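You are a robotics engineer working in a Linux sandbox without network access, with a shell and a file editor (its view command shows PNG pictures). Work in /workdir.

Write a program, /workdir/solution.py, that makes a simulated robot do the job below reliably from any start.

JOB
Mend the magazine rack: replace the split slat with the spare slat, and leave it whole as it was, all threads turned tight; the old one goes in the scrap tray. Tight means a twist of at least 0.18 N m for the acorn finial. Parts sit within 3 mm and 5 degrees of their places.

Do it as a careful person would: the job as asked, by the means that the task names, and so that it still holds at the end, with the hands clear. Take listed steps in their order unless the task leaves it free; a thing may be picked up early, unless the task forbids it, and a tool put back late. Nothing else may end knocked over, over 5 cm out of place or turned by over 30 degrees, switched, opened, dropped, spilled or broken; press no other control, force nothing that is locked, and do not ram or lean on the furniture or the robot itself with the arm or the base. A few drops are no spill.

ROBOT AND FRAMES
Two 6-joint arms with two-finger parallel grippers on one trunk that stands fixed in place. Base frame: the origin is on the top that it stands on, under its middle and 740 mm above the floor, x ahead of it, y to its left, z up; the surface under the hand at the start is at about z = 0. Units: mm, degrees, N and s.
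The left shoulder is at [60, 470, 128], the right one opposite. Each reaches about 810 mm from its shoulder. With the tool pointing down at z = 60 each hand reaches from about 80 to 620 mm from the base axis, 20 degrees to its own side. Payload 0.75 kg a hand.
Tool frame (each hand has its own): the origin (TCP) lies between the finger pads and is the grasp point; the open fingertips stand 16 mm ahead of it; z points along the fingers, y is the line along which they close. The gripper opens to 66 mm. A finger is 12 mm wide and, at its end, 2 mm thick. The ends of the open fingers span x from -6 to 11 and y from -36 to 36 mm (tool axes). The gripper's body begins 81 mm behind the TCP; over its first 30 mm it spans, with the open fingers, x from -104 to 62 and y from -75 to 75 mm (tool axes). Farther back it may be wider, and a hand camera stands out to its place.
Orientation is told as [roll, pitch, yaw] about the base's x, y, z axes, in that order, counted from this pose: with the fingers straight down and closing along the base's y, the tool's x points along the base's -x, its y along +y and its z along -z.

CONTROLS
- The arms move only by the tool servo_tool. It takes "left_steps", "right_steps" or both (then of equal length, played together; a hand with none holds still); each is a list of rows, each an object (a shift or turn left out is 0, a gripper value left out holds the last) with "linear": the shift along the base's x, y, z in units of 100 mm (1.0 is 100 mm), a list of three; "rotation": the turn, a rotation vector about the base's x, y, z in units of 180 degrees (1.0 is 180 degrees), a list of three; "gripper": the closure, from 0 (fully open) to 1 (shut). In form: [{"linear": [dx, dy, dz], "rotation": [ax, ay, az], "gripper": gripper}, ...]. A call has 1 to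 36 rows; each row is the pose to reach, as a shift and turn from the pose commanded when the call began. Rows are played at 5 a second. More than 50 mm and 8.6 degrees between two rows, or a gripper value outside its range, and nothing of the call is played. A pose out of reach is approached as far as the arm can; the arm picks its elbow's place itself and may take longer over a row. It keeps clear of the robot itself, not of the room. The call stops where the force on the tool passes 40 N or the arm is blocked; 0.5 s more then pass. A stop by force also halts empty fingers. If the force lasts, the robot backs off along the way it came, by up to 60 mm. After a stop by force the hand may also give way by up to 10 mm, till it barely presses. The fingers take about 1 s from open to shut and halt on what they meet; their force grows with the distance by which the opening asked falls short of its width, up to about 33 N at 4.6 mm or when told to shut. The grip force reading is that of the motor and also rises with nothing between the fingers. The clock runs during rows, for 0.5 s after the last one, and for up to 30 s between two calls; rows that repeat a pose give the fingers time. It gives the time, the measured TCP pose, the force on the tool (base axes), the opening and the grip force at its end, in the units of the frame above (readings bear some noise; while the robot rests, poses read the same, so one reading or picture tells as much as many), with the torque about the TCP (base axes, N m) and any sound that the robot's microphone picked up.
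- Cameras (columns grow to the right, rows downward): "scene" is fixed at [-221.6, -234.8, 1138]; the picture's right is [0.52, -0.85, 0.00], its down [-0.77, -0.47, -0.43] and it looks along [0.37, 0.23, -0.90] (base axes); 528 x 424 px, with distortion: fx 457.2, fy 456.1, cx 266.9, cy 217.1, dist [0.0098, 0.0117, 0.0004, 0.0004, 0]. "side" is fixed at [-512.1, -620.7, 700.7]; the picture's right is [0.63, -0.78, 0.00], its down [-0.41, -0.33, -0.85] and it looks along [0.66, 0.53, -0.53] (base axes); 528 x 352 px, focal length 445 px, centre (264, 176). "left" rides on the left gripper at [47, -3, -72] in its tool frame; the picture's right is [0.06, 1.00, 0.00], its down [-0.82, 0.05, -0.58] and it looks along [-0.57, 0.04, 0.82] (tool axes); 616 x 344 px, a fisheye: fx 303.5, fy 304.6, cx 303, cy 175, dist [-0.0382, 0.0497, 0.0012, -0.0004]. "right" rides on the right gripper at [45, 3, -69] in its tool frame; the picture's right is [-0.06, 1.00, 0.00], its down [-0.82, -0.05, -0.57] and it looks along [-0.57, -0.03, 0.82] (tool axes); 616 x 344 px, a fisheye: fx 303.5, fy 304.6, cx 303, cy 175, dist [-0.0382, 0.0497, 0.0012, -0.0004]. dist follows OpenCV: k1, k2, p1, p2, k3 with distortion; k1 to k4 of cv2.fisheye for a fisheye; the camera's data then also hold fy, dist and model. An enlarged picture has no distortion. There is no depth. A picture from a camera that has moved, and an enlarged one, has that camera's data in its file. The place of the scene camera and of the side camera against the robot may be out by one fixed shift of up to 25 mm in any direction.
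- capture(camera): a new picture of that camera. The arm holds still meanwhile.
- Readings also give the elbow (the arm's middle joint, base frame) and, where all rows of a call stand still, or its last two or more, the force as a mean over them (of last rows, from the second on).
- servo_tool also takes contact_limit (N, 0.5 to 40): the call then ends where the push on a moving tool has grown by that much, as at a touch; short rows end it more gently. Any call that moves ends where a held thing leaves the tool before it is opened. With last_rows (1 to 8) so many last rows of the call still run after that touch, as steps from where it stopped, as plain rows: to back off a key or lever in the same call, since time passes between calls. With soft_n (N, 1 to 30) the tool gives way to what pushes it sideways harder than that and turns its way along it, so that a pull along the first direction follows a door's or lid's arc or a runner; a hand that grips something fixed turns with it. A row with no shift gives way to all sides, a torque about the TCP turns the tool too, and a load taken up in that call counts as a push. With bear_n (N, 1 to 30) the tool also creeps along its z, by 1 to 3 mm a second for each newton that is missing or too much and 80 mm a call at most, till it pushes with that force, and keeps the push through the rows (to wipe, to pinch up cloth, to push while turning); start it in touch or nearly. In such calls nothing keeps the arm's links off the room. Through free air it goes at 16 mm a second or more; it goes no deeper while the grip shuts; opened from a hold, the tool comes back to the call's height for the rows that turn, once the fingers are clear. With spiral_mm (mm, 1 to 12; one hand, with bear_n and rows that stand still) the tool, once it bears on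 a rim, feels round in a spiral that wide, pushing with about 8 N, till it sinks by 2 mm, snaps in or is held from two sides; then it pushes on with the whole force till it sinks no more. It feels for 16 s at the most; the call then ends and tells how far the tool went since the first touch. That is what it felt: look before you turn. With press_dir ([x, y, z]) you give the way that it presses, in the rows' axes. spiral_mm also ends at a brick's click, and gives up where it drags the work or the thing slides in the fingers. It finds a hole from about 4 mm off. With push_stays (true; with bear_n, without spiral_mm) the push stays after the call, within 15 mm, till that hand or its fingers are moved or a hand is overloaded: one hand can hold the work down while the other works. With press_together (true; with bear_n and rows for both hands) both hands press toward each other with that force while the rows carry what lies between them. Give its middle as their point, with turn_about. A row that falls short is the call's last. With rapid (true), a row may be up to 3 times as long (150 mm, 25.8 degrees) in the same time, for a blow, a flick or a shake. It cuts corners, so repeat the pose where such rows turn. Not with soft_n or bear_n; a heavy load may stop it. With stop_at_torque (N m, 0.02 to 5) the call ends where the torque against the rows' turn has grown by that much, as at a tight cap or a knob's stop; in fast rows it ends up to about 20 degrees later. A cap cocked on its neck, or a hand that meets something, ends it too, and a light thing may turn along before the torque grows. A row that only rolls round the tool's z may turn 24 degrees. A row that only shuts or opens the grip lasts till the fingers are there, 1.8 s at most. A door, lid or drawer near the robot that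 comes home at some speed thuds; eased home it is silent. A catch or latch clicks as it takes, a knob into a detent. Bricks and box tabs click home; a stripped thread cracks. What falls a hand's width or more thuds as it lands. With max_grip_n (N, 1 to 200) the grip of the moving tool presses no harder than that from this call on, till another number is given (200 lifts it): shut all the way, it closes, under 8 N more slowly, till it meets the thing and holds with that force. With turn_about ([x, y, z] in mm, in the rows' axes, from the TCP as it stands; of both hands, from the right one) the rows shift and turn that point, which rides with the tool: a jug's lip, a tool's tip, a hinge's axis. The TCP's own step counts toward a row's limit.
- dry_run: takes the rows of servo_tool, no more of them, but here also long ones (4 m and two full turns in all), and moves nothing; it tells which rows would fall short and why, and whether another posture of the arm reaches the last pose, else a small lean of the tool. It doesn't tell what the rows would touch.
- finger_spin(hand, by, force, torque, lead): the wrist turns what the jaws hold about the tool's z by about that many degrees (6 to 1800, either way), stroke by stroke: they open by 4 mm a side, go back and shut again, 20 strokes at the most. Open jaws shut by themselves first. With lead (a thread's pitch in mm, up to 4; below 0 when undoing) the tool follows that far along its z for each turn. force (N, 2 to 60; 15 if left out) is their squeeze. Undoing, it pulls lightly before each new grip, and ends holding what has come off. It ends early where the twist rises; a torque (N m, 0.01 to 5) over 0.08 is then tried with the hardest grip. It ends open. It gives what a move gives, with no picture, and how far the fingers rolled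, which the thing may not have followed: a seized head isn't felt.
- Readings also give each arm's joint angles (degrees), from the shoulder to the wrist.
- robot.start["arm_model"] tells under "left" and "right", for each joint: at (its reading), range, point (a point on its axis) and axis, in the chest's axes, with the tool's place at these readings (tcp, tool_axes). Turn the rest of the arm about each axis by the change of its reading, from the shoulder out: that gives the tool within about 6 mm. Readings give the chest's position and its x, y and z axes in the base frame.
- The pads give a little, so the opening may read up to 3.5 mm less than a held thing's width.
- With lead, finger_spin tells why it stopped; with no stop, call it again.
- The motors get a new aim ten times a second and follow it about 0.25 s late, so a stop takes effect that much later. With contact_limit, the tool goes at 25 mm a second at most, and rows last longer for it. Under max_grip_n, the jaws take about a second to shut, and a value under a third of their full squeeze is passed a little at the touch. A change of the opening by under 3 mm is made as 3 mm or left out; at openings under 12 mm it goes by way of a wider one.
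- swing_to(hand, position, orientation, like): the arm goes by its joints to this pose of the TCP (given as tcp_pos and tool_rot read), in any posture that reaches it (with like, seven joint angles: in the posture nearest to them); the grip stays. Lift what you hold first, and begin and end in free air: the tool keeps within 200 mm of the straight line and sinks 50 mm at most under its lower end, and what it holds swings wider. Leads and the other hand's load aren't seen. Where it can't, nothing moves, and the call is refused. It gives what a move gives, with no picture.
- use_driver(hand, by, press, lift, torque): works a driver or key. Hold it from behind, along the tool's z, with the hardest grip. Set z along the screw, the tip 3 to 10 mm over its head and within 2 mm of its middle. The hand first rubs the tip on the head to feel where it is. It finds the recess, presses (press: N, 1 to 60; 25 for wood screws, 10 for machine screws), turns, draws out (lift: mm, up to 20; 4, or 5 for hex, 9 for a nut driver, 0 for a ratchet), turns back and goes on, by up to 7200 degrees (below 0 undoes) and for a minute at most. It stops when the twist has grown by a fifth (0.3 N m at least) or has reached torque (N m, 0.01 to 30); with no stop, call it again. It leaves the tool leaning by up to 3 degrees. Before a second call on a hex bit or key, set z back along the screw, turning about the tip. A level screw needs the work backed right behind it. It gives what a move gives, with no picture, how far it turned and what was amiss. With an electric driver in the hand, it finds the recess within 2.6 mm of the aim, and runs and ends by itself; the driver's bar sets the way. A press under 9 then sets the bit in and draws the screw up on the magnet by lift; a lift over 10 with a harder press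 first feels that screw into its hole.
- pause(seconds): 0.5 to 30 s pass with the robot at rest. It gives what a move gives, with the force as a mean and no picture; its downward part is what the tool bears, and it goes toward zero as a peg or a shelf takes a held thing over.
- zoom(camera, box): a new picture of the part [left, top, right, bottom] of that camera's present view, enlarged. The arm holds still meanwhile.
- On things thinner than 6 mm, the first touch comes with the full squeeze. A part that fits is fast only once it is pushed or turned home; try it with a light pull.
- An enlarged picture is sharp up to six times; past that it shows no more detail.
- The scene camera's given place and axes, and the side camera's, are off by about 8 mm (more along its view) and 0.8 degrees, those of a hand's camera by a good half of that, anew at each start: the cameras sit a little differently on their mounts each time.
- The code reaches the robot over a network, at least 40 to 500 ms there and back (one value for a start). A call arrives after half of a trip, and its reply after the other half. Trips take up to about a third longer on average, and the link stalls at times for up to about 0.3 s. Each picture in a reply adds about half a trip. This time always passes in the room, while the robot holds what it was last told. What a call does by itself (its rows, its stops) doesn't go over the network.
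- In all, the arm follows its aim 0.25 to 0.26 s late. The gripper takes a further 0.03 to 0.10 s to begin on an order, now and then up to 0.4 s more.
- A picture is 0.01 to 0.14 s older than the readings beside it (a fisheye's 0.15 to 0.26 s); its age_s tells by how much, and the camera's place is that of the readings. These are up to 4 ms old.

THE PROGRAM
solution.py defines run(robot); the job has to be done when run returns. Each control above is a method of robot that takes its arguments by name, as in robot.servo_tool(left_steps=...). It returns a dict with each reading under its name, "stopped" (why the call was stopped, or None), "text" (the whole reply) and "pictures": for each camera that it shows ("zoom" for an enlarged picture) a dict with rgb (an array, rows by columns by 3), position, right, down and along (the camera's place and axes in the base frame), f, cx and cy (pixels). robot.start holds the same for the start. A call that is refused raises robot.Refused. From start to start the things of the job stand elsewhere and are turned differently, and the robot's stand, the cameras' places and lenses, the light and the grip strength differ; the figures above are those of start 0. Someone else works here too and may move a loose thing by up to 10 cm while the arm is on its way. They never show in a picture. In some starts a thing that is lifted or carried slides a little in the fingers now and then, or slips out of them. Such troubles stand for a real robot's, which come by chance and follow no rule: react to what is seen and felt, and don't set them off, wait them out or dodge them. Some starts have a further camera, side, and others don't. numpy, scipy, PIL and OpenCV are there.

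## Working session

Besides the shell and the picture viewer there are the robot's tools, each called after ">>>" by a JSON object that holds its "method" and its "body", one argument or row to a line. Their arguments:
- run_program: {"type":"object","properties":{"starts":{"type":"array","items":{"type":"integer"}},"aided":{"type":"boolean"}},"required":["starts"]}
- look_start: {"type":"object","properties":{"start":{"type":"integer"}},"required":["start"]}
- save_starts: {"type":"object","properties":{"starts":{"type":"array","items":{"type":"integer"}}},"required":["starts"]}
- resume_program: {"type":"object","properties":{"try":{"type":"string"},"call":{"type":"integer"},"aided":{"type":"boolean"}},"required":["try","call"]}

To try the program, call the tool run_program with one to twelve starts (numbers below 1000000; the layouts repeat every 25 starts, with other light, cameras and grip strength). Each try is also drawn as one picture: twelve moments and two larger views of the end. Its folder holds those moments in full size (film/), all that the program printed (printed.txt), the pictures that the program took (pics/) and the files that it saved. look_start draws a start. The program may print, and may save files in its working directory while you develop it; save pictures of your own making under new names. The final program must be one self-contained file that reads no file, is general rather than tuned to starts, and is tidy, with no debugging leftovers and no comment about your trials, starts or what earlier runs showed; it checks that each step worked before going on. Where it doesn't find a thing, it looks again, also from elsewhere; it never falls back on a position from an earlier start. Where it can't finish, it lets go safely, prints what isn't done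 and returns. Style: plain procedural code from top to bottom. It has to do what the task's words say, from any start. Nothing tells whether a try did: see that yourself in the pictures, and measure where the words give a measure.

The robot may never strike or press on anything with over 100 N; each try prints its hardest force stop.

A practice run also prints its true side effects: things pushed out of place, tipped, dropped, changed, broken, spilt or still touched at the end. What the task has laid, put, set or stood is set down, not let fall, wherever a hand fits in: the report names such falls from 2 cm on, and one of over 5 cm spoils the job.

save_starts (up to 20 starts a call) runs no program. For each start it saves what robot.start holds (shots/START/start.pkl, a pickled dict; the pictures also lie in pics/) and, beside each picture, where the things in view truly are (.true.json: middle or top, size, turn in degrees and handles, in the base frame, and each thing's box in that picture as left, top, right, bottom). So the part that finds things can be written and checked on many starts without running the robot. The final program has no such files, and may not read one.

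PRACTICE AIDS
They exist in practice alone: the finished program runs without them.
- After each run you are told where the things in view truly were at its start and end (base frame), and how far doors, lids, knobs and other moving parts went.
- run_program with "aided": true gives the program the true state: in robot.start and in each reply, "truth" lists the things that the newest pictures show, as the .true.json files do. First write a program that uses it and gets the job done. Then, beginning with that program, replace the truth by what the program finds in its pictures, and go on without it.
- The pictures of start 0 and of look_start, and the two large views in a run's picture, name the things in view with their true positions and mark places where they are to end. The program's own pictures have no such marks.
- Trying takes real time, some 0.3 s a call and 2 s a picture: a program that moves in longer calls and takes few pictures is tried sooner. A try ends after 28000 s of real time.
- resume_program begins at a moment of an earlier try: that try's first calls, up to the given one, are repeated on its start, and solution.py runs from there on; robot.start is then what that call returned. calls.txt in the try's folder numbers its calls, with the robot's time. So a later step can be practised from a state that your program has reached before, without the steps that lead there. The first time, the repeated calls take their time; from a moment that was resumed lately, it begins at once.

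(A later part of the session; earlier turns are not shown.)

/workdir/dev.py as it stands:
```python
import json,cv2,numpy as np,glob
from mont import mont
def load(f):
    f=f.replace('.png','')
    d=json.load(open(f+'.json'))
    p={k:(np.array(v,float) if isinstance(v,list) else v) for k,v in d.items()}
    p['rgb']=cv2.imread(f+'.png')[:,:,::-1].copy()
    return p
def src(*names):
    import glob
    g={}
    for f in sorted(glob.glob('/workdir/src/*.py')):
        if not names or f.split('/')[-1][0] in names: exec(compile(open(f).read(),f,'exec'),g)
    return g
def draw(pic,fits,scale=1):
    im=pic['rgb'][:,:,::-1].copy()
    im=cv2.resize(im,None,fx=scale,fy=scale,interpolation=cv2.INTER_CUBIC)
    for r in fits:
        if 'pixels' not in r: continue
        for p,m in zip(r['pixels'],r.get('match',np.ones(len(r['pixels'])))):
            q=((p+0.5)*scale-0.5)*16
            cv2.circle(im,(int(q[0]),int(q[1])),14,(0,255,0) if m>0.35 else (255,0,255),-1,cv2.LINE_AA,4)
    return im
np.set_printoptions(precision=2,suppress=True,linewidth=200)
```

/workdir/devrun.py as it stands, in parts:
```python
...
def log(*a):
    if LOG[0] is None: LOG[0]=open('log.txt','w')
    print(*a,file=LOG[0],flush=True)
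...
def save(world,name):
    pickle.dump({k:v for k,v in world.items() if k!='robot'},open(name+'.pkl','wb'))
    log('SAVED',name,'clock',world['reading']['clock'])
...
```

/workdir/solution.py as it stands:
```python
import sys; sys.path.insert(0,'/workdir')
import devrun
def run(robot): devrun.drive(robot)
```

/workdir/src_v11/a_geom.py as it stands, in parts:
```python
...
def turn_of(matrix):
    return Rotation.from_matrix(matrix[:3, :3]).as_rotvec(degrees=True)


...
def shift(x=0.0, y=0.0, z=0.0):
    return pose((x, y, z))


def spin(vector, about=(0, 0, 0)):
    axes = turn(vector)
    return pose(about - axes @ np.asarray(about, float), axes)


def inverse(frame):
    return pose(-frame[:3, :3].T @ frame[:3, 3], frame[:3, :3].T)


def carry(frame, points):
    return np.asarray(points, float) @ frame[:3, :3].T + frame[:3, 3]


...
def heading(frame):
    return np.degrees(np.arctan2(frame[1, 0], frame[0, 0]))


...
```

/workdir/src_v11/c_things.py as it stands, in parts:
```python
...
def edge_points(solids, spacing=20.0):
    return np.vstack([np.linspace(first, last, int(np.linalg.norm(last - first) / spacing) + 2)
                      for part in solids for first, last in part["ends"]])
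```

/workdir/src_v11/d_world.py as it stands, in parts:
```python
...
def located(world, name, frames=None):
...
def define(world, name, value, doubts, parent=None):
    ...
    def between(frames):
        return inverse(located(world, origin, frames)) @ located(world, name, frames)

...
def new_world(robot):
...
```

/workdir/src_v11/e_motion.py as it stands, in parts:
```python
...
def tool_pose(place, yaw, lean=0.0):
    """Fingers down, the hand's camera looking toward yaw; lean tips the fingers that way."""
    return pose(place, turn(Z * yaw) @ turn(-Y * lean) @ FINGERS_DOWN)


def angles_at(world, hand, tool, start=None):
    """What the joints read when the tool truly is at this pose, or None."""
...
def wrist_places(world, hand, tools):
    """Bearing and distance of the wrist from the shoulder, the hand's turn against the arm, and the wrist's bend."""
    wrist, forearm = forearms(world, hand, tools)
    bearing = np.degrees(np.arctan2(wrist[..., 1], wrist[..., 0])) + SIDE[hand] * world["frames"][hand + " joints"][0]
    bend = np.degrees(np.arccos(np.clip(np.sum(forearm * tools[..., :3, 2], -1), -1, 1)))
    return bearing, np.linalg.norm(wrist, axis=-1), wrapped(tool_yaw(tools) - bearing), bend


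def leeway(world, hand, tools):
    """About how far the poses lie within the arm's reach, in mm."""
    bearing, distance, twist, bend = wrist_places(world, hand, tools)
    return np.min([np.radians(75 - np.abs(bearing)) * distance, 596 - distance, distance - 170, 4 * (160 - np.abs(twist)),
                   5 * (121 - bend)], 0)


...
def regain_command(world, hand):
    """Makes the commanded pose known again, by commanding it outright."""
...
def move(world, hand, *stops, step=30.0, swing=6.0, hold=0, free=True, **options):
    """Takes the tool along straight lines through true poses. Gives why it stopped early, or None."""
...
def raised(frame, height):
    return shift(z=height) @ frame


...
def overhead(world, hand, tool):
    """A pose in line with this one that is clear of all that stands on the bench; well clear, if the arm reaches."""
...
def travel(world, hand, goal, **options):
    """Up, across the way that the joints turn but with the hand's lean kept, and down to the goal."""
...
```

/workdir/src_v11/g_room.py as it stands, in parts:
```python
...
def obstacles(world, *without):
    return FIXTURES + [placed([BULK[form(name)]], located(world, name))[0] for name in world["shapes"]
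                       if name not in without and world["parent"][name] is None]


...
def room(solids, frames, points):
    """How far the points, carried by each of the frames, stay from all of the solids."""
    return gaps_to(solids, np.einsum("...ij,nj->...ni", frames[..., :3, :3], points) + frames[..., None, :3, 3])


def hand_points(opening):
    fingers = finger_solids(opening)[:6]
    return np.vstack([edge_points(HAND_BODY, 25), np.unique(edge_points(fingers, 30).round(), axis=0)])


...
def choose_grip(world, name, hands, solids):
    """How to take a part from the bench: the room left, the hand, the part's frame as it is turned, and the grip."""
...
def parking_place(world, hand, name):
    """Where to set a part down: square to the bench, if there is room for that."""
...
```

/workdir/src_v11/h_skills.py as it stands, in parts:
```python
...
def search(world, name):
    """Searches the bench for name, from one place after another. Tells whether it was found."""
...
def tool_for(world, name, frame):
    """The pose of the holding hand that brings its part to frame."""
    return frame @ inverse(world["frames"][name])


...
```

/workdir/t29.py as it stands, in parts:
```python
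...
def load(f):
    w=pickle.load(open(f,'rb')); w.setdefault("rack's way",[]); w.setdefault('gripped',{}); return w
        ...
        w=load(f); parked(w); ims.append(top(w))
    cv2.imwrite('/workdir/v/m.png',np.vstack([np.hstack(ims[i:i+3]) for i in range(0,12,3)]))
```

```bash
cd /workdir; awk '/=== STEP 10/,0' runs/041_start66/log.txt | grep -v -E "^  (File|  )|^    |^$|Traceback" | cut -c1-135 | sed -n 1,62p
```

```text
=== STEP 10 fit the spare slat call 338 clock 597.2
GRIP spare slat 10.267448961858818 right [  54.49 -335.61   12.4 ] -79.29137054534542 [ 0. 70.  8.] [-45.   0.   0.]
mv 603 r [ 123.3 -322.6  110.4] err [1.4 0.8 0.5] [0.1 0.  0. ] dq [-0.1  0.2 -0.3 -0.   0.1 -0.1] F [1.0, 0.2, 4.8] o 35.1  
  see 123 right camera f303 spare slat share 0.47 n 38 step [ 0.73 -1.9  -0.03 -0.    0.   -0.15] sur 0.3 sd [0.29 0.81 0.76 0.2  0.2  
   there spare slat -2.0
mv 605 r [ 121.7 -323.8   55.4] err [0.1 0.6 0.8] [-0.1 -0.2 -0.2] dq [ 0.2 -0.2 -0.1 -0.1  0.1  0.5] F [1.5, 0.1, 3.7] o 35.1  
  see 124 right camera f303 spare slat share 0.48 n 47 step [ 0.31 -0.26 -0.05  0.    0.    0.05] sur 0.3 sd [0.23 0.58 0.71 0.2  0.2  
   there spare slat 0.0
mv 607 r [ 121.4 -324.1   20.4] err [-0.3  0.1 -0.1] [ 0.2 -0.1  0. ] dq [ 0.  -0.2  0.1  0.1 -0.2 -0.1] F [1.0, 0.9, 4.6] o 35.1  
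  see 125 right camera f303 spare slat share 0.54 n 55 step [ 0.13 -0.65  0.15  0.02 -0.01 -0.03] sur 0.4 sd [0.19 0.55 0.58 0.2  0.2  
   there spare slat 0.0
mv 611 r [ 120.8 -324.    59.9] err [1.3 0.9 0.9] [ 0.6 -0.6  0.3] dq [ 0.1 -0.5 -0.  -0.1 -0.3 -0.3] F [-1.1, -0.2, -7.2] o 10.7  
  see 126 right camera f303 spare slat share 0.73 n 62 step [ 0.05  0.04 -0.06 -0.27  0.16  0.08] sur 0.4 sd [0.18 0.55 1.43 0.95 0.96 
HELD True [ 0.21 -0.05 -0.23 -0.01 -0.22  0.05]
mv 621 r [ 159.4 -304.4   90.2] err [-0.3 -0.8 -1.4] [-0.2 -0.3  0. ] dq [ 0.1 -0.1  0.3 -0.2 -0.4  0. ] F [2.2, 1.0, 4.0] o 10.7  
  see 127 right camera f303 spare slat share 0.66 n 56 step [-0.11  0.1   0.58 -0.26 -0.02 -0.16] sur 1.0 sd [0.18 1.26 1.74 1.11 0.94 
HELD True [ 0.21  0.01 -0.02  0.02 -0.46 -0.02]
mv 623 r [ 159.3 -304.3   34. ] err [-0.2  0.7  0.7] [-0.  -0.1  0.1] dq [ 0.3 -0.2 -0.1 -0.1  0.   0.3] F [0.6, 1.3, 4.4] o 10.7  
mv 624 r [ 159.3 -304.3   16.5] err [-0.1  1.1 13. ] [-0.  -0.1 -0. ] dq [ 0.4 -3.2 -0.9 -1.8  2.9  3.4] F [3.7, 1.5, 1.5] o 10.7  
mv 625 r [ 159.2 -303.2   29.5] err [-4.5 -1.9  8.8] [-0.3  0.8 -0. ] dq [ 0.1 -2.3 -0.2 -1.2  2.7  2.4] F [-1.4, 0.5, -7.6] o 10.7  
mv 628 r [ 155.2 -304.8   93.9] err [ 1.2  0.8 14.9] [ 0.1 -0.4 -0. ] dq [ 0.2 -2.  -2.  -0.7  3.   2.1] F [0.4, -1.0, -6.7] o 34.8  
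mv 629 r [ 155.2 -304.8   93.9] err [ 0.3  0.9 13.8] [ 0.2 -0.1  0.3] dq [ 0.1 -1.7 -1.8 -0.5  3.   1.5] F [2.6, 1.1, 4.9] o 34.8  
mv 630 r [ 155.2 -304.8   93.9] err [ 0.1  0.8 13.6] [ 0.2 -0.1  0.2] dq [ 0.1 -1.8 -1.7 -0.5  2.9  1.6] F [2.0, 1.3, 3.5] o 34.8  
mv 631 r [ 155.2 -304.8   93.9] err [-0.   0.7 13.4] [ 0.2 -0.1  0.2] dq [ 0.1 -1.8 -1.7 -0.5  2.9  1.6] F [2.4, 1.0, 3.2] o 34.8  
  see 128 right camera f303 spare slat share 0.48 n 40 step [-0.15 -0.2  -0.01 -0.   -0.    0.51] sur 0.5 sd [0.29 0.66 0.76 0.22 0.21 
   there spare slat 0.0
GRIP spare slat 8.96343994140625 right [ 105.25 -255.56   12.4 ] 45.45004637986605 [ 0. 22.  8.] [0. 0. 0.]
mv 644 r [  89.6 -240.1  110.4] err [-1.1  0.3 13.2] [0.1 0.2 0.4] dq [ 0.  -1.2 -1.9 -0.2  3.   0.5] F [0.0, 0.8, 5.0] o 34.8  
mv 646 r [  89.6 -240.1  110.4] err [-1.1  0.1 11.8] [0.1 0.2 0.3] dq [ 0.  -1.1 -1.6 -0.1  2.7  0.5] F [-0.1, 1.0, 6.0] o 34.8  
mv 646 r [  89.6 -240.1  110.4] err [-1.  -1.5  3.6] [-0.4  0.2  0.6] dq [ 0.  -0.3 -0.6 -0.1  1.4 -0.2] F [0.4, 1.6, 4.6] o 34.8  
  see 129 right camera f303 spare slat share 0.52 n 30 step [ 0.64  0.16 -0.1  -0.01 -0.    0.  ] sur 0.2 sd [0.35 1.33 0.65 0.18 0.17 
   there spare slat 0.0
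mv 649 r [  89.9 -239.6   55.4] err [-0.1 -0.8 10. ] [ 0.1 -0.   0.7] dq [-0.2 -1.7 -1.  -0.6  2.6  0.2] F [0.4, 1.2, 4.9] o 34.8  
mv 650 r [  89.9 -239.6   55.4] err [-2.1 -4.1  1.4] [-0.8  0.2  0.1] dq [ 0.2 -0.6  0.1 -0.5  1.2  0.8] F [1.0, 0.7, 5.2] o 34.8  
mv 651 r [  89.9 -239.6   55.4] err [0.4 4.7 5.8] [0.4 0.2 0.4] dq [-0.1 -0.1 -1.2  0.2  1.1 -0.3] F [-3.0, -6.5, -1.8] o 34.8  
mv 652 r [  89.9 -239.6   55.4] err [ 1.3 -1.5  1. ] [-1.  -0.1 -0.7] dq [-0.   0.  -0.4 -1.   1.   1.6] F [1.6, 4.6, 2.9] o 34.8  
  see 130 right camera f303 spare slat share 0.56 n 43 step [-0.89  0.41 -0.14 -0.01 -0.   -0.1 ] sur 0.8 sd [0.15 1.49 0.58 0.18 0.17 
   there spare slat 0.0
mv 654 r [  89.  -239.8   20.4] err [-1.3 -5.4  5.9] [-0.8  0.1  0.3] dq [-0.  -1.8  0.  -1.4  2.4  1.3] F [1.2, 1.3, 5.5] o 34.8  
mv 655 r [  89.  -239.8   20.4] err [-1.6 -4.2 -0.2] [-1.1  0.4  0.2] dq [-0.  -0.1  0.1 -0.4  1.2  0.3] F [-1.1, -3.8, 3.1] o 34.8  
mv 656 r [  89.  -239.8   20.4] err [-0.8  2.5  2.1] [-0.   0.3  0.3] dq [ 0.1  0.1 -0.7  0.1  0.7 -0.1] F [-0.8, -6.6, 0.2] o 34.8  
mv 657 r [  89.  -239.8   20.4] err [2.  2.8 8.8] [ 1.6 -0.9 -0.3] dq [ 0.1 -2.2 -0.1 -1.   0.3  1.2] F [2.9, 8.7, -2.1] o 34.8  
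  see 131 right camera f303 spare slat share 0.58 n 49 step [-0.46  0.78  0.11 -0.   -0.    0.02] sur 0.6 sd [0.1  1.71 0.48 0.18 0.17 
   there spare slat 2.0
mv 660 r [  91.7 -237.7   68.6] err [-1.4 -0.2 11.5] [0.3 0.3 0.5] dq [-0.1 -1.7 -1.2 -0.1  2.9  0.2] F [0.6, 0.9, -7.8] o 10.7  
mv 661 r [  91.7 -237.7   68.6] err [-1.6  0.9  2.3] [-0.   0.3  0.7] dq [ 0.1 -0.  -0.5  0.3  0.8 -0.6] F [0.1, 2.3, 3.3] o 10.7  
  see 132 right camera f303 spare slat share 0.75 n 56 step [ 0.09  0.2  -1.39  0.58  0.22 -0.38] sur 1.7 sd [0.15 2.55 0.8  0.72 0.97 
HELD True [-0.18  0.14 -0.83 -0.03  0.47 -0.23]
mv 667 l [253.1 199.1 288.9] err [-0.3  1.4 -0.5] [-0.1  0.1  0.2] dq [-0.2 -0.3  0.4  0.1 -0.1 -0.1] F [5.8, -5.1, 4.9] o 65.9  
  see 133 left camera f303 rack share 0.51 n 266 step [-2.85 -0.06  0.03 -0.01  0.12  0.09] sur 2.4 sd [0.27 0.38 0.31 0.07 0.09 0.07] 
mv 672 r [200.8   1.4 320. ] err [ 0.9  8.5 -7.2] [-1.9  0.9  0.9] dq [ 0.   4.7 -6.7  0.5  4.1 -0.2] F [-4.7, -13.2, -9.8] o 10.7  
mv 673 r [200.8   1.4 320. ] err [ 3.2 11.8  0.5] [ 1.1 -0.3  0.1] dq [ 0.1  2.9 -4.6  0.   0.6  0. ] F [7.5, 20.2, 11.6] o 10.7  
mv 674 r [200.8   1.4 320. ] err [2.7 9.9 1. ] [ 0.6 -0.3  0.3] dq [ 0.1  2.9 -5.  -0.   1.4 -0.1] F [-2.2, -9.6, -9.9] o 10.7  
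mv 675 r [200.8   1.4 320. ] err [ 2.9 12.4 -0.7] [1.4 0.2 0.3] dq [-0.2  2.6 -3.8  0.8 -0.  -0.2] F [5.5, 21.2, 12.6] o 10.7  
  see 134 right camera f303 spare slat share 0.58 n 40 step [-0.05 -0.74  0.6  -0.06 -0.11  0.09] sur 0.7 sd [0.15 2.72 0.98 0.73 0.96 
HELD True [-0.69  0.11 -0.23 -0.02  0.43 -0.19]
mv 677 r [200.7   2.1 269.8] err [ 2.2 10.1 -4.3] [1.  0.1 1.7] dq [-0.2  1.7 -1.5  0.9 -0.9 -1.9] F [6.1, 17.6, 6.8] o 10.7  
mv 678 r [200.7   2.1 269.8] err [-1.4 -6.6 -2.9] [-2.3  0.2  0.3] dq [ 0.1  0.2 -0.1 -0.5  2.1 -0.1] F [4.5, 16.3, 5.3] o 10.7  
mv 679 r [200.7   2.1 269.8] err [-5.   3.  -0.2] [0.6 1.4 0.4] dq [ 0.   0.2 -0.1  1.6 -0.2 -0.1] F [4.0, 12.5, 4.4] o 10.7  
mv 680 r [200.7   2.1 269.8] err [-2.9 -7.6 -2. ] [-2.3  0.9  0.1] dq [-0.   0.1 -0.1  0.1  2.5  0.2] F [2.5, 10.4, 0.4] o 10.7  
  see 135 left camera f303 rack share 0.51 n 267 step [-0.27 -0.09  0.13 -0.03  0.02  0.02] sur 0.3 sd [0.26 0.38 0.29 0.07 0.09 0.08] 
  see 136 left camera f894 rack share 0.54 n 273 step [-0.49  0.33 -0.33  0.04  0.03 -0.04] sur 1.2 sd [0.15 0.3  0.19 0.04 0.05 0.03] 
```

```bash
cd /workdir; awk '/=== STEP 3/{exit} {print}' runs/041_start76/log.txt | grep -v -E "^  (File|  )|^    |^$|Traceback|leaflet" | cut -c1-135 | sed -n '1,24p'; grep -B12 "RuntimeError: the right arm" runs/041_start76/log.txt | cut -c1-150 | head -16; grep -A3 "^PLAN" runs/041_start76/log.txt | cut -c1-150 | head
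```

```text
=== STEP 1 look the job over call 0 clock 0.0
  see 001 scene camera f448 rack share 0.62 n 273 step [  5.7    1.68 -24.39  -0.13  -0.24  -0.05] sur 1.5 sd [0.87 1.14 2.89 0.41 0.2 
   place rack [ 57.73 -29.11] -0.05713443071288659 share 0.6234762719484116 0.0 0.7405547912845288
  see 002 scene camera f448 rack share 0.62 n 195 step [-0.   -0.19 -0.27 -0.06 -0.01 -0.01] sur 0.2 sd [0.72 1.06 2.21 0.33 0.16 0.17]
mv 4 l [300. 340. 330.] err [-1.   2.6 -1. ] [0.1 0.1 0.3] dq [-0.3 -0.4  0.6 -0.1 -0.1 -0.1] F [0.4, 0.8, 4.5] o 66.0  
  see 004 left camera f303 left share 0.91 n 175 step [ 5.49 -1.2  -8.27  0.61  0.09 -0.06] sur 2.1 sd [0.07 0.09 0.2  0.17 0.21 0.16] 
mv 7 l [300. 340. 330.] err [ 0.6 -1.  -3.3] [ 0.2  0.6 -0.1] dq [ 0.   0.4  0.3  0.1 -0.1 -0. ] F [-5.1, 3.1, -6.4] o 66.0  
  see 005 left camera f303 left share 0.88 n 180 step [ 0.03 -0.06  0.02  0.07  0.02  0.05] sur 0.5 sd [0.06 0.07 0.17 0.13 0.16 0.12] 
mv 12 l [226.8 272.4 339.9] err [-3.2  3.6  2. ] [-0.3 -0.5 -0.1] dq [-0.1 -1.1  0.5 -0.1  0.1 -0.3] F [6.1, -3.4, 5.1] o 66.0  
  see 006 left camera f303 rack share 0.29 n 144 step [ 68.17   3.28 -44.     2.88  -3.93   1.7 ] sur 4.0 sd [0.59 1.28 0.9  0.2  0.21 
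mv 14 l [266.8 172.4 330. ] err [ 1.   0.6 -2.6] [0.5 0.1 0.1] dq [-0.1  0.2  0.3 -0.2  0.  -0.1] F [-6.0, 7.4, -7.7] o 66.0  
  see 007 left camera f303 rack share 0.23 n 116 step [ 66.85  12.07 -33.18   2.88  -6.27   1.76] sur 3.0 sd [0.54 1.43 0.8  0.31 0.17 
mv 18 l [166.8 142.4 320. ] err [1.3 1.4 3. ] [-0.5 -0.5  0.2] dq [-0.1 -0.4 -0.1 -0.3 -0.1  0. ] F [3.0, -8.7, 5.7] o 66.0  
  see 008 left camera f303 rack share 0.32 n 180 step [ 68.53  -9.41 -15.81   1.54  -6.4    1.45] sur 3.4 sd [0.49 0.78 0.49 0.15 0.16 
mv 20 l [186.8 232.4 330. ] err [-2.5  3.7  3.9] [-0.4 -0.6  0.4] dq [ 0.3 -1.   0.1 -0.4  0.2  0.6] F [2.7, -6.8, 3.2] o 66.0  
  see 009 left camera f303 rack share 0.51 n 233 step [ 77.98 -16.89 -22.44   2.1   -6.92   1.58] sur 4.3 sd [0.44 0.61 0.57 0.12 0.15 
RuntimeError: the left camera does not make out the rack
mv 25 l [250. 400. 340.] err [-2.7  2.1  4.3] [-0.  -0.6 -0.1] dq [ 0.  -0.6 -0.4 -0.3  0.5 -0.2] F [5.3, -2.8, 4.8] o 66.0  
mv 29 r [ 250. -400.  340.] err [-5.8 -0.2  6.7] [ 1.  -1.4  0.3] dq [ 0.  -1.4 -0.3  0.5  0.2 -0.1] F [5.1, 2.8, 6.9] o 66.0  ?
  see 011 scene camera f448 rack share 0.63 n 273 step [-2.21 -1.54  0.02 -0.03  0.   -0.36] sur 0.2 sd [0.56 0.8  1.63 0.23 0.15 0.21]
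   place rack [ 61.94 -45.33] -0.33851073960334516 share 0.625230116394058 0.0 0.7408026691611952
  see 012 scene camera f448 rack share 0.61 n 194 step [-0.11 -0.14  0.02 -0.02  0.   -0.01] sur 0.1 sd [0.56 0.83 1.48 0.22 0.13 0.17]
mv 33 l [300. 340. 330.] err [ 1.1 -1.3 -1.3] [-0.1  0.2 -0.1] dq [-0.   0.3 -0.   0.2 -0.2 -0. ] F [-6.0, 4.3, -5.6] o 66.0  
  see 014 left camera f303 left share 0.90 n 185 step [ 0.02 -0.05  0.01  0.02 -0.02 -0.  ] sur 0.3 sd [0.06 0.06 0.16 0.12 0.14 0.1 ] 
    ~~~~^^^^^^^^^^^^^^^^^
  File "/workdir/src/i_job.py", line 52, in bring_rack_into_reach
    slide_rack(world, hand, stops, 4)
    ~~~~~~~~~~^^^^^^^^^^^^^^^^^^^^^^^
  File "/workdir/src/h_skills.py", line 374, in slide_rack
    let_go(world, hand, "rail")
    ~~~~~~^^^^^^^^^^^^^^^^^^^^^
  File "/workdir/src/h_skills.py", line 209, in let_go
    reach(world, hand, raised(located(world, hand), 55), step=15, within=6)
    ~~~~~^^^^^^^^^^^^^^^^^^^^^^^^^^^^^^^^^^^^^^^^^^^^^^^^^^^^^^^^^^^^^^^^^^
  File "/workdir/src/e_motion.py", line 171, in reach
    raise RuntimeError(f"the {hand} arm could not move on: {stopped}")
RuntimeError: the right arm could not move on: out of reach
PLAN 16.52481 right [(array([134.86, -13.68]), np.float64(-0.14461354378655344)), (array([202.,  20.]), np.float64(0.0))]
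mv 107 r [191.7 -59.9 254. ] err [ 0.8 -0.1  1.7] [ 0.  -0.2  0.1] dq [-0.   0.  -0.4 -0.2  0.2 -0.2] F [5.7, 11.2, 4.2] o 66.0  
  see 037 right camera f303 rack share 0.63 n 166 step [-0.13  0.24  0.23  0.02  0.03  0.03] sur 0.4 sd [0.31 0.42 0.21 0.11 0.09 0.07] 
mv 109 r [191.7 -59.9 209. ] err [ 0.8  1.4 -2.3] [-0.1 -0.   0. ] dq [-0.   0.4 -0.  -0.1 -0.3 -0. ] F [0.7, 0.2, 4.2] o 66.0  
--
PLAN right [(array([133.47, -10.46]), np.float64(0.03308383664473223)), (array([ 67.59, -45.85]), np.float64(-0.20351341960820463))]
mv 1356 l [250. 400. 340.] err [0.1 1.  1.7] [-0.3 -0.5  1.2] dq [-0.1 -0.2 -0.2  0.1 -0.1  1.2] F [5.5, -3.3, 3.3] o 66.0  ?
mv 1361 r [323.3  13.7 254.1] err [ 3.   2.1 -4.5] [-0.2  0.2 -0.1] dq [-0.2  1.4 -1.8  0.   0.6  0.1] F [-6.6, -10.4, -3.0] o 66.0  
mv 1362 r [323.3  13.7 254.1] err [  2.9   2.9 -12.2] [-0.6  0.6 -0.3] dq [-0.1  1.   0.5  0.1 -0.7  0.1] F [0.5, 0.4, -3.7] o 66.0  
--
```

```bash
cd /workdir; cat > t36.py <<'E'
from t29 import *
w=load('/workdir/runs/041_start66/step09.pkl')
name='spare slat'
room_left,hand,frame,grip=choose_grip(w,name,HANDS,obstacles(w,name))
print('take',angles_at(w,hand,frame@grip).round(1),wrist_places(w,hand,frame@grip))
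w['angles'][hand]=angles_at(w,hand,frame@raised(grip,40)); define(w,name,inverse(grip),np.ones(6),hand)
p=parking_place(w,hand,name); print(p[:3,3],heading(p))
for h in (70,14,9,0,-3.5):
    T=tool_for(w,name,raised(p,h)); print(h,T[:3,3].round(),angles_at(w,hand,T).round(1),np.round(wrist_places(w,hand,T),1),leeway(w,hand,T).round(), carry(T,-Z*200).round())
print(w['models']['right']['range'], w['frames']['right joints'])
E
python3 t36.py; grep -E "^ *(35[0-9]) " runs/041_start66/calls.txt | cut -c1-200; python3 - <<'E'
import glob,re,numpy as np
for f in sorted(glob.glob('/workdir/runs/0[34][157]_start*/log.txt')):
    rows=[]
    for l in open(f):
        m=re.match(r'mv (\d+) (\w) \[(.*?)\] err \[(.*?)\] \[(.*?)\] dq \[(.*?)\] F \[(.*?)\] o (\S+) (.*)',l)
        if m and not m[9].strip(' ?'):
            e=np.array(m[4].split(),float); dq=np.array(m[6].split(),float)
            rows.append((np.linalg.norm(e),np.abs(dq).max(),l))
    big=[r for r in rows if r[1]>2.0]
    if big: print(f.split('/')[3],len(rows),len(big),'|',big[0][2][:140].strip())
E
```

```text
take [ 47.7  -2.4 145.   17.5  61.7  30.2] (np.float64(47.59983003852767), np.float64(235.07459864322612), np.float64(-36.891200583873086), np.float64(64.66345523934328))
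[ 110.  -255.    12.4] -135.0
70 [ 159. -304.   90.] [ 30.9 -22.5 145.9  29.5  66.4  66.8] [ 30.7 230.6 -75.7  69.2] 61.0 [ 230. -375.  264.]
14 [ 159. -304.   34.] [ 30.9 -12.  151.4  34.4  53.1  56.7] [ 30.7 203.6 -75.7  56. ] 34.0 [ 230. -375.  208.]
9 [ 159. -304.   29.] [ 30.8 -10.9 151.7  35.1  51.9  55.6] [ 30.7 201.8 -75.7  54.8] 32.0 [ 230. -375.  203.]
0 [ 159. -304.   20.] [ 30.8  -8.7 152.3  36.4  49.7  53.5] [ 30.7 198.7 -75.7  52.6] 29.0 [ 230. -375.  194.]
-3.5 [ 159. -304.   17.] [ 30.8  -7.9 152.6  36.9  48.8  52.6] [ 30.7 197.7 -75.7  51.8] 28.0 [ 230. -375.  190.]
[[-175.0, 175.0], [-104.0, 70.0], [0.0, 0.0], [2.0, 178.0], [-175.0, 175.0], [-105.0, 126.0], [-175.0, 175.0]] [-0.62  0.22  0.67  1.76  1.28 -6.66]
350 621.0 s capture
351 622.9 s servo_tool
352 624.2 s servo_tool
353 625.0 s servo_tool
354 626.4 s servo_tool
355 628.0 s servo_tool
356 629.0 s servo_tool
357 630.0 s servo_tool
358 631.1 s servo_tool
359 631.2 s capture
035_start53 267 1 | mv 107 r [329.9 -26.9 209.4] err [-15.2   9.3  -0.6] [ 0.1  1.1 -0.7] dq [ 1.8  0.2 -0.1  0.5  0.1  2.6] F [-6.5, -1.9, 1.1] o 31.7
035_start56 324 1 | mv 91 r [321.5 -45.7 206.7] err [-17.6   8.5  -0.5] [-0.3  0.3  3. ] dq [ 2.1  0.   0.   0.2  0.5 -0.8] F [-10.2, -7.0, 0.7] o 31.6
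035_start57 243 1 | mv 109 r [337.4 -40.2 207.9] err [-18.3  10.7  -0.3] [0.1 0.5 2. ] dq [ 2.2  0.1 -0.   0.4  0.2  0.2] F [-9.9, -5.3, -0.6] o 31.9
035_start60 319 2 | mv 1544 r [ 243.8 -111.   209.4] err [ 2.8 -1.8 -0.2] [ 0.2  0.4 -2.6] dq [-0.4 -0.2  0.3 -0.1 -0.4  2.2] F [-4.6, -8.3, -0.1] o 31.8
037_start67 287 1 | mv 959 l [175.2 -25.6 305. ] err [-1.2  1.5 -4. ] [ 0.4 -0.1 -0.2] dq [ 0.2 -0.8  2.1 -0.2 -1.  -0.2] F [-5.4, 17.9, -11.3] o 31.2
037_start68 273 1 | mv 1213 l [251.7 206.9 262.2] err [-0.5  0.1  1.5] [0.6 0.1 1.6] dq [ 0.5 -0.2 -0.2 -0.8  0.   2.3] F [7.7, -4.6, 4.0] o 65.9  ?
041_start61 291 1 | mv 820 l [201.4 -21.8 300. ] err [ 0.1  1.6 -4.4] [0.4 0.2 0. ] dq [-0.1 -0.7  2.1  0.1 -0.9 -0.1] F [-4.8, 15.5, -10.4] o 10.8
041_start66 244 40 | mv 98 r [339.5 -31.8 210.3] err [-11.1   6.8  -0.5] [ 0.3  1.  -1.3] dq [ 1.3 -0.1  0.3  0.4 -0.3  2.6] F [-7.3, -2.7, -0.3] o 31.8
041_start73 309 1 | mv 1270 l [250. 400. 340.] err [-3.2 -0.6  2.8] [-0.3 -1.   1.4] dq [ 0.6 -0.9  0.1 -0.1 -0.2  2.1] F [6.6, -2.4, 4.8] o 65.9  ?
```

```bash
cd /workdir; grep -B22 -m1 "RuntimeError: the right arm" runs/041_start66/log.txt | grep -v "~\|\^" | cut -c1-150; grep -E "^GRIP" runs/041_start66/log.txt | tail -8 | cut -c1-150
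```

```text
HELD True [-5.6  -0.01  2.65  0.21 18.35  0.12]
Traceback (most recent call last):
  File "/workdir/src/i_job.py", line 141, in persist
    recover(world)
  File "/workdir/src/i_job.py", line 133, in recover
    empty_hands(world)
  File "/workdir/src/i_job.py", line 122, in empty_hands
    park(world, hand)
  File "/workdir/src/h_skills.py", line 316, in park
    set_down(world, hand, name, parking_place(world, hand, name))
  File "/workdir/src/h_skills.py", line 311, in set_down
    lower(world, hand, name, frame)
  File "/workdir/src/h_skills.py", line 219, in lower
    reach(world, hand, tool_for(world, name, raised(frame, 14)), step=12, within=3)
  File "/workdir/src/e_motion.py", line 171, in reach
    raise RuntimeError(f"the {hand} arm could not move on: {stopped}")
RuntimeError: the right arm could not move on: out of reach
GRIP spare slat 10.267448961858818 right [  54.49 -335.61   12.4 ] -79.29137054534542 [ 0. 70.  8.] [-45.   0.   0.]
GRIP spare slat 8.96343994140625 right [ 105.25 -255.56   12.4 ] 45.45004637986605 [ 0. 22.  8.] [0. 0. 0.]
GRIP spare slat 0.084686279296875 right [ 135.8  -286.85   12.42] 46.2498816961441 [  0. -12.   8.] [0. 0. 0.]
GRIP spare slat 1.1713027954101562 right [ 138.28 -289.84   12.43] -134.96894079215352 [ 0. 22.  8.] [0. 0. 0.]
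GRIP spare slat 1.142425537109375 right [ 138.28 -289.84   12.4 ] -134.96894079215352 [ 0. 22.  8.] [0. 0. 0.]
GRIP spare slat 1.1423912048339844 right [ 138.28 -289.84   12.4 ] -134.96894079215352 [ 0. 22.  8.] [0. 0. 0.]
GRIP spare slat 1.142333984375 right [ 138.28 -289.84   12.4 ] -134.96894079215352 [ 0. 22.  8.] [0. 0. 0.]
GRIP spare slat 1.1423225402832031 right [ 138.28 -289.84   12.4 ] -134.96894079215352 [ 0. 22.  8.] [0. 0. 0.]
```

```bash
cd /workdir; cat > test_dry.py <<'E'
import sys; sys.path.insert(0,'/workdir')
import devrun, numpy as np, pickle
G=devrun.G; globals().update({k:v for k,v in G.items() if k!='run'})
def run(robot):
    w=new_world(robot); rng=np.random.default_rng(0); out=[]
    hand='right'; first=w['command'][hand]
    Ts=[tool_pose((159,-304,17),-45,-30)]
    while len(Ts)<700:
        a=rng.uniform(-100,100); r=rng.uniform(110,330)
        T=tool_pose((60+r*np.cos(np.radians(a)),-470+r*np.sin(np.radians(a)),rng.choice([18,18,50,110])),rng.uniform(0,360),rng.choice([15,15,15,0,35,-30,-20,30]))
        m=room(FIXTURES,T[None],hand_points(35))[0]
        if leeway(w,hand,T)>-5 and -15<m<60: Ts.append(T)
    for T in Ts:
        poses=[overhead(w,hand,T),raised(T,70),T]
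        mid=between(first,poses[0],0.5)
        rows=[{"linear": list((p[:3,3]-first[:3,3])/100),"rotation": list(turn_of(p[:3,:3]@first[:3,:3].T)/180)} for p in [mid]+poses]
        try: r=robot.dry_run(right_steps=rows)
        except robot.Refused as e: r={'text':'REFUSED '+str(e)}
        out.append((T,{k:v for k,v in r.items() if k!='pictures'}))
    pickle.dump((out,{k:v for k,v in w.items() if k not in('robot',)}),open('dry.pkl','wb'))
    print(out[0][1].keys()); print(out[0][1]['text'][:700])
E
cp test_dry.py solution.py
```

```text
(no output)
```

>>> {"method": "run_program", "body": {
  "starts": [66],
  "aided": true
}}

```text
start 66: the program ran to its end; ended at 84 s after 700 calls; force stops 0; side effects: none; picture: runs/042_start66/film.png
truly, at the start (base frame, mm): ash slat middle [78.0, -50.0, 56.0], turned -90.0 degrees; ash slat middle [78.0, -50.0, 81.0], turned -90.0 degrees; spare slat middle [52.0, -336.0, 12.0], turned 11.0 degrees; ash slat middle [78.0, -50.0, 131.0], turned -90.0 degrees; ash slat middle [78.0, -50.0, 156.0], turned -90.0 degrees; ash slat middle [78.0, -50.0, 181.0], turned -90.0 degrees; top rail middle [78.0, -50.0, 204.0], turned -90.0 degrees; acorn finial middle [78.0, 86.0, 231.0], turned -90.0 degrees; acorn finial middle [78.0, -186.0, 231.0], turned -90.0 degrees; split slat middle [78.0, -50.0, 106.0], turned -90.0 degrees; scrap top [130.0, 260.0, 4.0], turned -90.0 degrees; leaflet middle [348.0, -441.0, 133.0], turned -92.0 degrees; magazine rack middle [141.0, -50.0, 125.0], turned -90.0 degrees; carpenter pencil middle [539.0, 457.0, 4.0], turned -84.0 degrees; scrap tray middle [130.0, 260.0, 18.0], turned -90.0 degrees
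truly, at the end (base frame, mm): ash slat middle [78.0, -50.0, 56.0], turned -90.0 degrees; ash slat middle [78.0, -50.0, 81.0], turned -90.0 degrees; spare slat middle [52.0, -336.0, 12.0], turned 11.0 degrees; ash slat middle [78.0, -50.0, 131.0], turned -90.0 degrees; ash slat middle [78.0, -50.0, 156.0], turned -90.0 degrees; ash slat middle [78.0, -50.0, 181.0], turned -90.0 degrees; top rail middle [78.0, -50.0, 204.0], turned -90.0 degrees; acorn finial middle [78.0, 86.0, 231.0], turned -90.0 degrees; acorn finial middle [78.0, -186.0, 231.0], turned -90.0 degrees; split slat middle [78.0, -50.0, 106.0], turned -90.0 degrees; scrap top [130.0, 260.0, 4.0], turned -90.0 degrees; leaflet middle [348.0, -441.0, 133.0], turned -92.0 degrees; magazine rack middle [141.0, -50.0, 125.0], turned -90.0 degrees; carpenter pencil middle [539.0, 457.0, 4.0], turned -84.0 degrees; scrap tray middle [130.0, 260.0, 18.0], turned -90.0 degrees
dict_keys(['stopped', 'text', 'right hand would fall short', 'truth'])
right hand would fall short: row 4 (row 4: the arm would meet the robot's body; short by 9.0 mm and 0.0 degrees; no clear posture reaches the last pose from here; it does with the tool turned by [-9.0, 9.0, 7.0] degrees about the base axes)
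```

```bash
cd /workdir; cat > t37.py <<'E'
from t29 import *
import re,collections
out,w=pickle.load(open('/workdir/runs/042_start66/dry.pkl','rb'))
rows=[]
C=collections.Counter()
for T,r in out:
    s=r.get('right hand would fall short') or ''
    C[re.sub(r'[-\d.]+(?= mm| deg|,|\])','N',s)[:70]]+=1
    m=re.search(r'row 4: ([^;]*); short by ([\d.]+) mm',s)
    early=bool(re.search(r'row [12]',s))
    a=angles_at(w,'right',T)
    wp=wrist_places(w,'right',T)
    hp=hand_points(66)
    # distance of hand points to upper arm axis, base
    P=carry(T,hp); rad=np.hypot(P[:,0]-60,P[:,1]+470)
    rows.append((bool(s),early,float(m[2]) if m else 0,room(FIXTURES,T[None],hand_points(35))[0],room(FIXTURES,T[None],hp)[0],leeway(w,'right',T),*wp,a[1],a[2],rad.min(),P[rad.argmin(),2]))
for k,v in C.most_common(8): print(v,k)
R=np.array(rows,float); np.save('/tmp/R.npy',R)
R=R[R[:,1]==0]
for col,name,bins in ((3,'room',[-15,-5,2,8,14,20,30,45,60]),(5,'leeway',[-5,5,15,25,35,50,80,200]),(7,'dist',[160,180,190,200,210,220,240,260,400])):
    print(name,[(b,int(((R[:,col]>=a)&(R[:,col]<b)&(R[:,0]>0)).sum()),int(((R[:,col]>=a)&(R[:,col]<b)).sum())) for a,b in zip(bins,bins[1:])])
B=R[(R[:,0]>0)&(R[:,3]>2)]
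print('short room35 room66 leeway bearing dist twist bend q1 q2 rad z'); print(B[np.argsort(-B[:,3])][:25,2:].round(0))
E
python3 t37.py
```

```text
541 
38 row 4 (row 4: the arm would meet the robot's body; short by N mm and N
38 row N, N, 4 (row 2: joint 6 at its end (1 is at the shoulder); short b
32 row N, N, 4 (row 2: the arm would meet the robot's body; short by N mm
14 row N, N, 4 (row 2: joint N, 6 at its end (1 is at the shoulder); shor
13 row N, N, N, 4 (row 1: joint 5 at its end (1 is at the shoulder); shor
10 row N, 4 (row 3: the arm would meet the robot's body; short by N mm an
8 row N, 2 (row 1: joint 5 at its end (1 is at the shoulder); short by N
room [(-5, 21, 59), (2, 17, 56), (8, 6, 44), (14, 3, 51), (20, 2, 53), (30, 0, 84), (45, 1, 128), (60, 0, 116)]
leeway [(5, 5, 34), (15, 9, 41), (25, 4, 44), (35, 9, 56), (50, 12, 99), (80, 11, 177), (200, 0, 140)]
dist [(180, 7, 29), (190, 7, 31), (200, 7, 37), (210, 6, 43), (220, 6, 59), (240, 15, 121), (260, 1, 122), (400, 1, 149)]
short room35 room66 leeway bearing dist twist bend q1 q2 rad z
[[   9.   38.   38.   28.   60.  198.    4.    2.   -6.  153.  138.  188.]
 [  13.   19.   19.   44.  -15.  214. -110.   57.   -4.  150.  118.  128.]
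 [   0.   17.   17.   -3.  -65.  259.  161.   48.  -26.  141.  111.  210.]
 [   9.   13.   13.   41.   35.  211.  -68.   55.   -7.  150.  111.  131.]
 [  15.   12.   12.   29.  -61.  199.  102.   53.   -6.  153.  111.  104.]
 [   9.   11.   11.   34.   29.  204.  -74.   53.   -8.  152.  111.  119.]
 [   0.    7.    7.   69.   48.  239.   16.   68.   -2.  145.  106.  100.]
 [  34.    5.   -0.   51.   22.  221.   40.   59.   -9.  149.   99.   56.]
 [   4.    4.    4.   -3.  -34.  167.  -15.   32.  -23.  159.   93.  235.]
 [   7.    3.    3.   33.   37.  203.   79.   46.  -16.  152.  102.  130.]
 [  39.    3.    3.   44.   40.  214. -140.   56.  -12.  150.  101.  102.]
 [  45.    2.    2.   68.   -2.  238. -142.   72.  -10.  145.  102.  134.]]
```

```bash
cd /workdir; cat > t38.py <<'E'
from t29 import *
import re
out,w=pickle.load(open('/workdir/runs/042_start66/dry.pkl','rb'))
im=np.full((500,1500,3),255,np.uint8)
hp=np.vstack([edge_points(HAND_BODY,8)])
for T,r in out:
    s=r.get('right hand would fall short') or ''
    if re.search(r'row [12]',s): continue
    b=wrist_places(w,'right',T)[0]
    P=carry(spin(-Z*b)@shift(-60,470)@T,hp); rad=np.hypot(P[:,0],P[:,1])
    near=rad<150
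    if not s:
        for p,q in zip(P[near],rad[near]):
            k=0 if p[2]<90 else 1 if p[2]<170 else 2
            cv2.circle(im,(int(250+500*k+p[0]*1.5),int(250-p[1]*1.5)),1,(0,160,0),-1)
for T,r in out:
    s=r.get('right hand would fall short') or ''
    if not s or re.search(r'row [12]',s) or 'body' not in s: continue
    b=wrist_places(w,'right',T)[0]
    P=carry(spin(-Z*b)@shift(-60,470)@T,hp); rad=np.hypot(P[:,0],P[:,1]); p=P[rad.argmin()]
    k=0 if p[2]<90 else 1 if p[2]<170 else 2
    cv2.circle(im,(int(250+500*k+p[0]*1.5),int(250-p[1]*1.5)),4,(0,0,255),-1)
for k in range(3): cv2.circle(im,(250+500*k,250),150,(0,0,0),1)
cv2.imwrite('/workdir/v/m.png',im)
E
python3 t38.py
```

```text
(no output)
```

View /workdir/v/m.png

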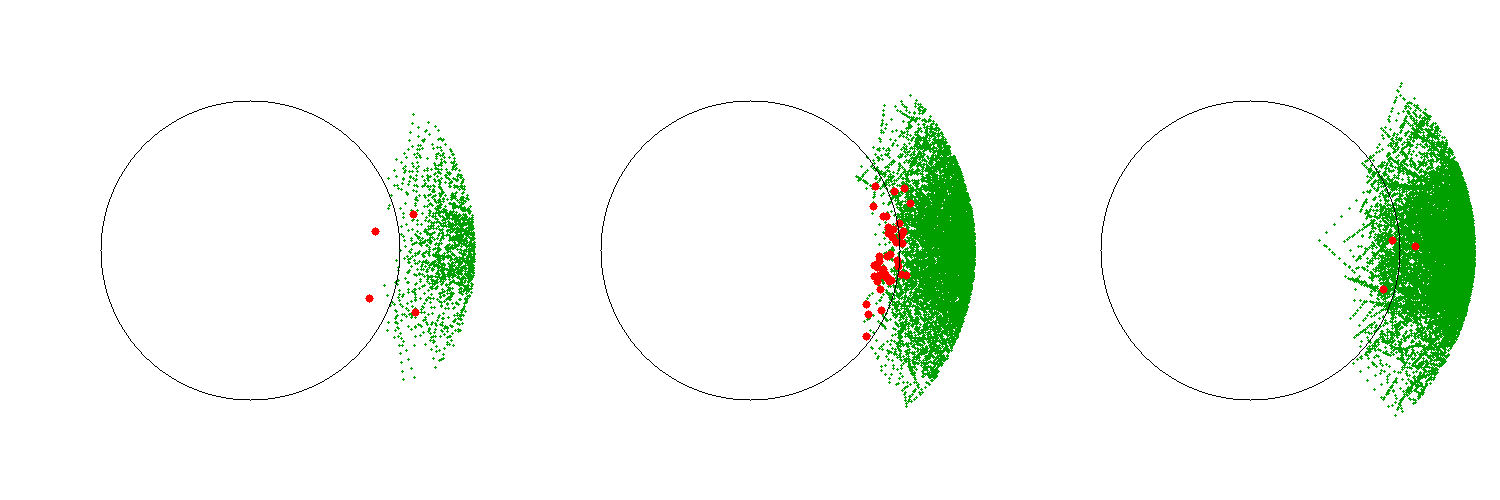

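```bash
cd /workdir; cat > test_dry.py <<'E'
import sys; sys.path.insert(0,'/workdir')
import devrun, numpy as np, pickle
G=devrun.G; globals().update({k:v for k,v in G.items() if k!='run'})
def run(robot):
    w=new_world(robot); hand='right'; regain_command(w,hand)
    T=tool_pose((159,-304,17),-45,-30)
    travel(w,hand,raised(T,60))
    for h in (25,8,2):
        move(w,hand,raised(T,h),step=3,hold=1); r=w['reading']
        print(h,located(w,hand)[:3,3].round(1),[k for k in r if not k.startswith(('left','right_'))],r['stopped'],[l for l in r['text'].split('\n') if not l.startswith(('left','right_','chest','truth','clock'))][:4].__repr__()[:500])
E
cp test_dry.py solution.py
```

```text
(no output)
```

>>> {"method": "run_program", "body": {
  "starts": [59],
  "aided": true
}}

```text
start 59: the program ran to its end; ended at 14 s after 7 calls; force stops 0; side effects: none; picture: runs/043_start59/film.png
truly, at the start (base frame, mm): ash slat middle [128.0, -100.0, 56.0], turned -90.0 degrees; ash slat middle [128.0, -100.0, 81.0], turned -90.0 degrees; spare slat middle [323.0, -295.0, 12.0], turned -86.0 degrees; ash slat middle [128.0, -100.0, 131.0], turned -90.0 degrees; ash slat middle [128.0, -100.0, 156.0], turned -90.0 degrees; ash slat middle [128.0, -100.0, 181.0], turned -90.0 degrees; top rail middle [128.0, -100.0, 204.0], turned -90.0 degrees; acorn finial middle [128.0, 36.0, 231.0], turned -90.0 degrees; acorn finial middle [128.0, -236.0, 231.0], turned -90.0 degrees; split slat middle [128.0, -100.0, 106.0], turned -90.0 degrees; scrap top [180.0, 210.0, 4.0], turned -90.0 degrees; magazine rack middle [191.0, -100.0, 125.0], turned -90.0 degrees; leaflet middle [492.0, -476.0, 133.0], turned -100.0 degrees; scrap tray middle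 [180.0, 210.0, 18.0], turned -90.0 degrees; carpenter pencil middle [589.0, 407.0, 4.0], turned -84.0 degrees
truly, at the end (base frame, mm): ash slat middle [128.0, -100.0, 56.0], turned -90.0 degrees; ash slat middle [128.0, -100.0, 81.0], turned -90.0 degrees; spare slat middle [323.0, -295.0, 12.0], turned -86.0 degrees; ash slat middle [128.0, -100.0, 131.0], turned -90.0 degrees; ash slat middle [128.0, -100.0, 156.0], turned -90.0 degrees; ash slat middle [128.0, -100.0, 181.0], turned -90.0 degrees; top rail middle [128.0, -100.0, 204.0], turned -90.0 degrees; acorn finial middle [128.0, 36.0, 231.0], turned -90.0 degrees; acorn finial middle [128.0, -236.0, 231.0], turned -90.0 degrees; split slat middle [128.0, -100.0, 106.0], turned -90.0 degrees; scrap top [180.0, 210.0, 4.0], turned -90.0 degrees; magazine rack middle [191.0, -100.0, 125.0], turned -90.0 degrees; leaflet middle [492.0, -476.0, 133.0], turned -100.0 degrees; scrap tray middle [180.0, 210.0, 18.0], turned -90.0 degrees; carpenter pencil middle [589.0, 407.0, 4.0], turned -84.0 degrees
25 [ 159.2 -303.9   42. ] ['stopped', 'text', 'clock', "right joints allow a turn about the tool's z of", 'chest position', 'chest axes', 'truth', 'pictures'] None ["right joints allow a turn about the tool's z of: [120.0, -220.0]"]
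8 [ 159.  -304.3   30.4] ['stopped', 'text', 'clock', 'right hand out of reach, approached as far as the arm can', "right joints allow a turn about the tool's z of", 'chest position', 'chest axes', 'truth', 'pictures'] None ["right hand out of reach, approached as far as the arm can: row 6 (row 6: the arm would meet the robot's body; short by 5.0 mm and 0.0 degrees)", "right joints allow a turn about the tool's z of: [40.0, 0.0]"]
2 [ 158.9 -304.4   30.3] ['stopped', 'text', 'clock', 'right hand out of reach, approached as far as the arm can', "right joints allow a turn about the tool's z of", 'chest position', 'chest axes', 'truth', 'pictures'] None ["right hand out of reach, approached as far as the arm can: row 2 (row 2: the arm would meet the robot's body; short by 6.0 mm and 0.0 degrees)", "right joints allow a turn about the tool's z of: [40.0, 0.0]"]
```

```bash
cd /workdir; tac runs/041_start66/log.txt | grep -A32 -m1 "RuntimeError: the right arm" | tac | grep -v "~\|\^" | cut -c1-150 | grep -v "^    " | tail -22; cat > t36.py <<'E'
from t29 import *
w=load('/workdir/runs/041_start66/step10.pkl')
name='spare slat'
room_left,hand,frame,grip=choose_grip(w,name,HANDS,obstacles(w,name))
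for h in (0,35,90):
    T=raised(frame@grip,h); print(h,T[:3,3].round(),angles_at(w,hand,T).round(1),np.round(wrist_places(w,hand,T),1),leeway(w,hand,T).round())
T=overhead(w,hand,T); print(T[:3,3].round(),angles_at(w,hand,T).round(1),np.round(wrist_places(w,hand,T),1),leeway(w,hand,T).round())
E
python3 t36.py
```

```text
  File "/workdir/src/e_motion.py", line 202, in travel
  File "/workdir/src/e_motion.py", line 171, in reach
RuntimeError: the right arm could not move on: out of reach

mv 893 l [250. 400. 340.] err [0.5 0.1 0.7] [-0.2 -0.2  0.2] dq [-0.1 -0.  -0.1  0.  -0.1  0.1] F [4.8, -1.0, 3.5] o 65.9  
mv 898 l [242.8 187.2 310.1] err [-0.6  0.3 -0.3] [ 0.2  0.2 -0.2] dq [-0.   0.1 -0.   0.1  0.3 -0.1] F [5.0, -3.7, 5.5] o 65.9  
  see 201 left camera f303 rack share 0.49 n 236 step [-0.02 -0.21 -0.   -0.01  0.03  0.02] sur 0.4 sd [0.28 0.39 0.31 0.07 0.09 0.07] 
GRIP spare slat 1.1423225402832031 right [ 138.28 -289.84   12.4 ] -134.96894079215352 [ 0. 22.  8.] [0. 0. 0.]
Traceback (most recent call last):
  File "/workdir/src/i_job.py", line 142, in persist
  File "/workdir/src/i_job.py", line 79, in refit
  File "/workdir/src/i_job.py", line 18, in take
  File "/workdir/src/h_skills.py", line 272, in take_from_bench
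  File "/workdir/src/h_skills.py", line 230, in come_down_on
  File "/workdir/src/e_motion.py", line 202, in travel
  File "/workdir/src/e_motion.py", line 171, in reach
RuntimeError: the right arm could not move on: out of reach
0 [ 154. -305.   20.] [ 76.6  -9.8 147.4 -18.4  49.6 139.1] [  76.6  223.4 -121.5   52.6] -6.0
35 [ 154. -305.   55.] [ 76.6 -16.2 144.3 -16.6  58.8 135.9] [  76.6  238.6 -121.5   61.6] -7.0
90 [ 154. -305.  110.] [ 76.5 -23.3 137.8 -15.2  72.  132.3] [  76.6  270.1 -121.5   74.7] -7.0
[ 160. -305.  320.] [ 74.8 -26.   98.8 -16.1 112.2 120.8] [  75.   436.  -120.   114.6] 0.0
```

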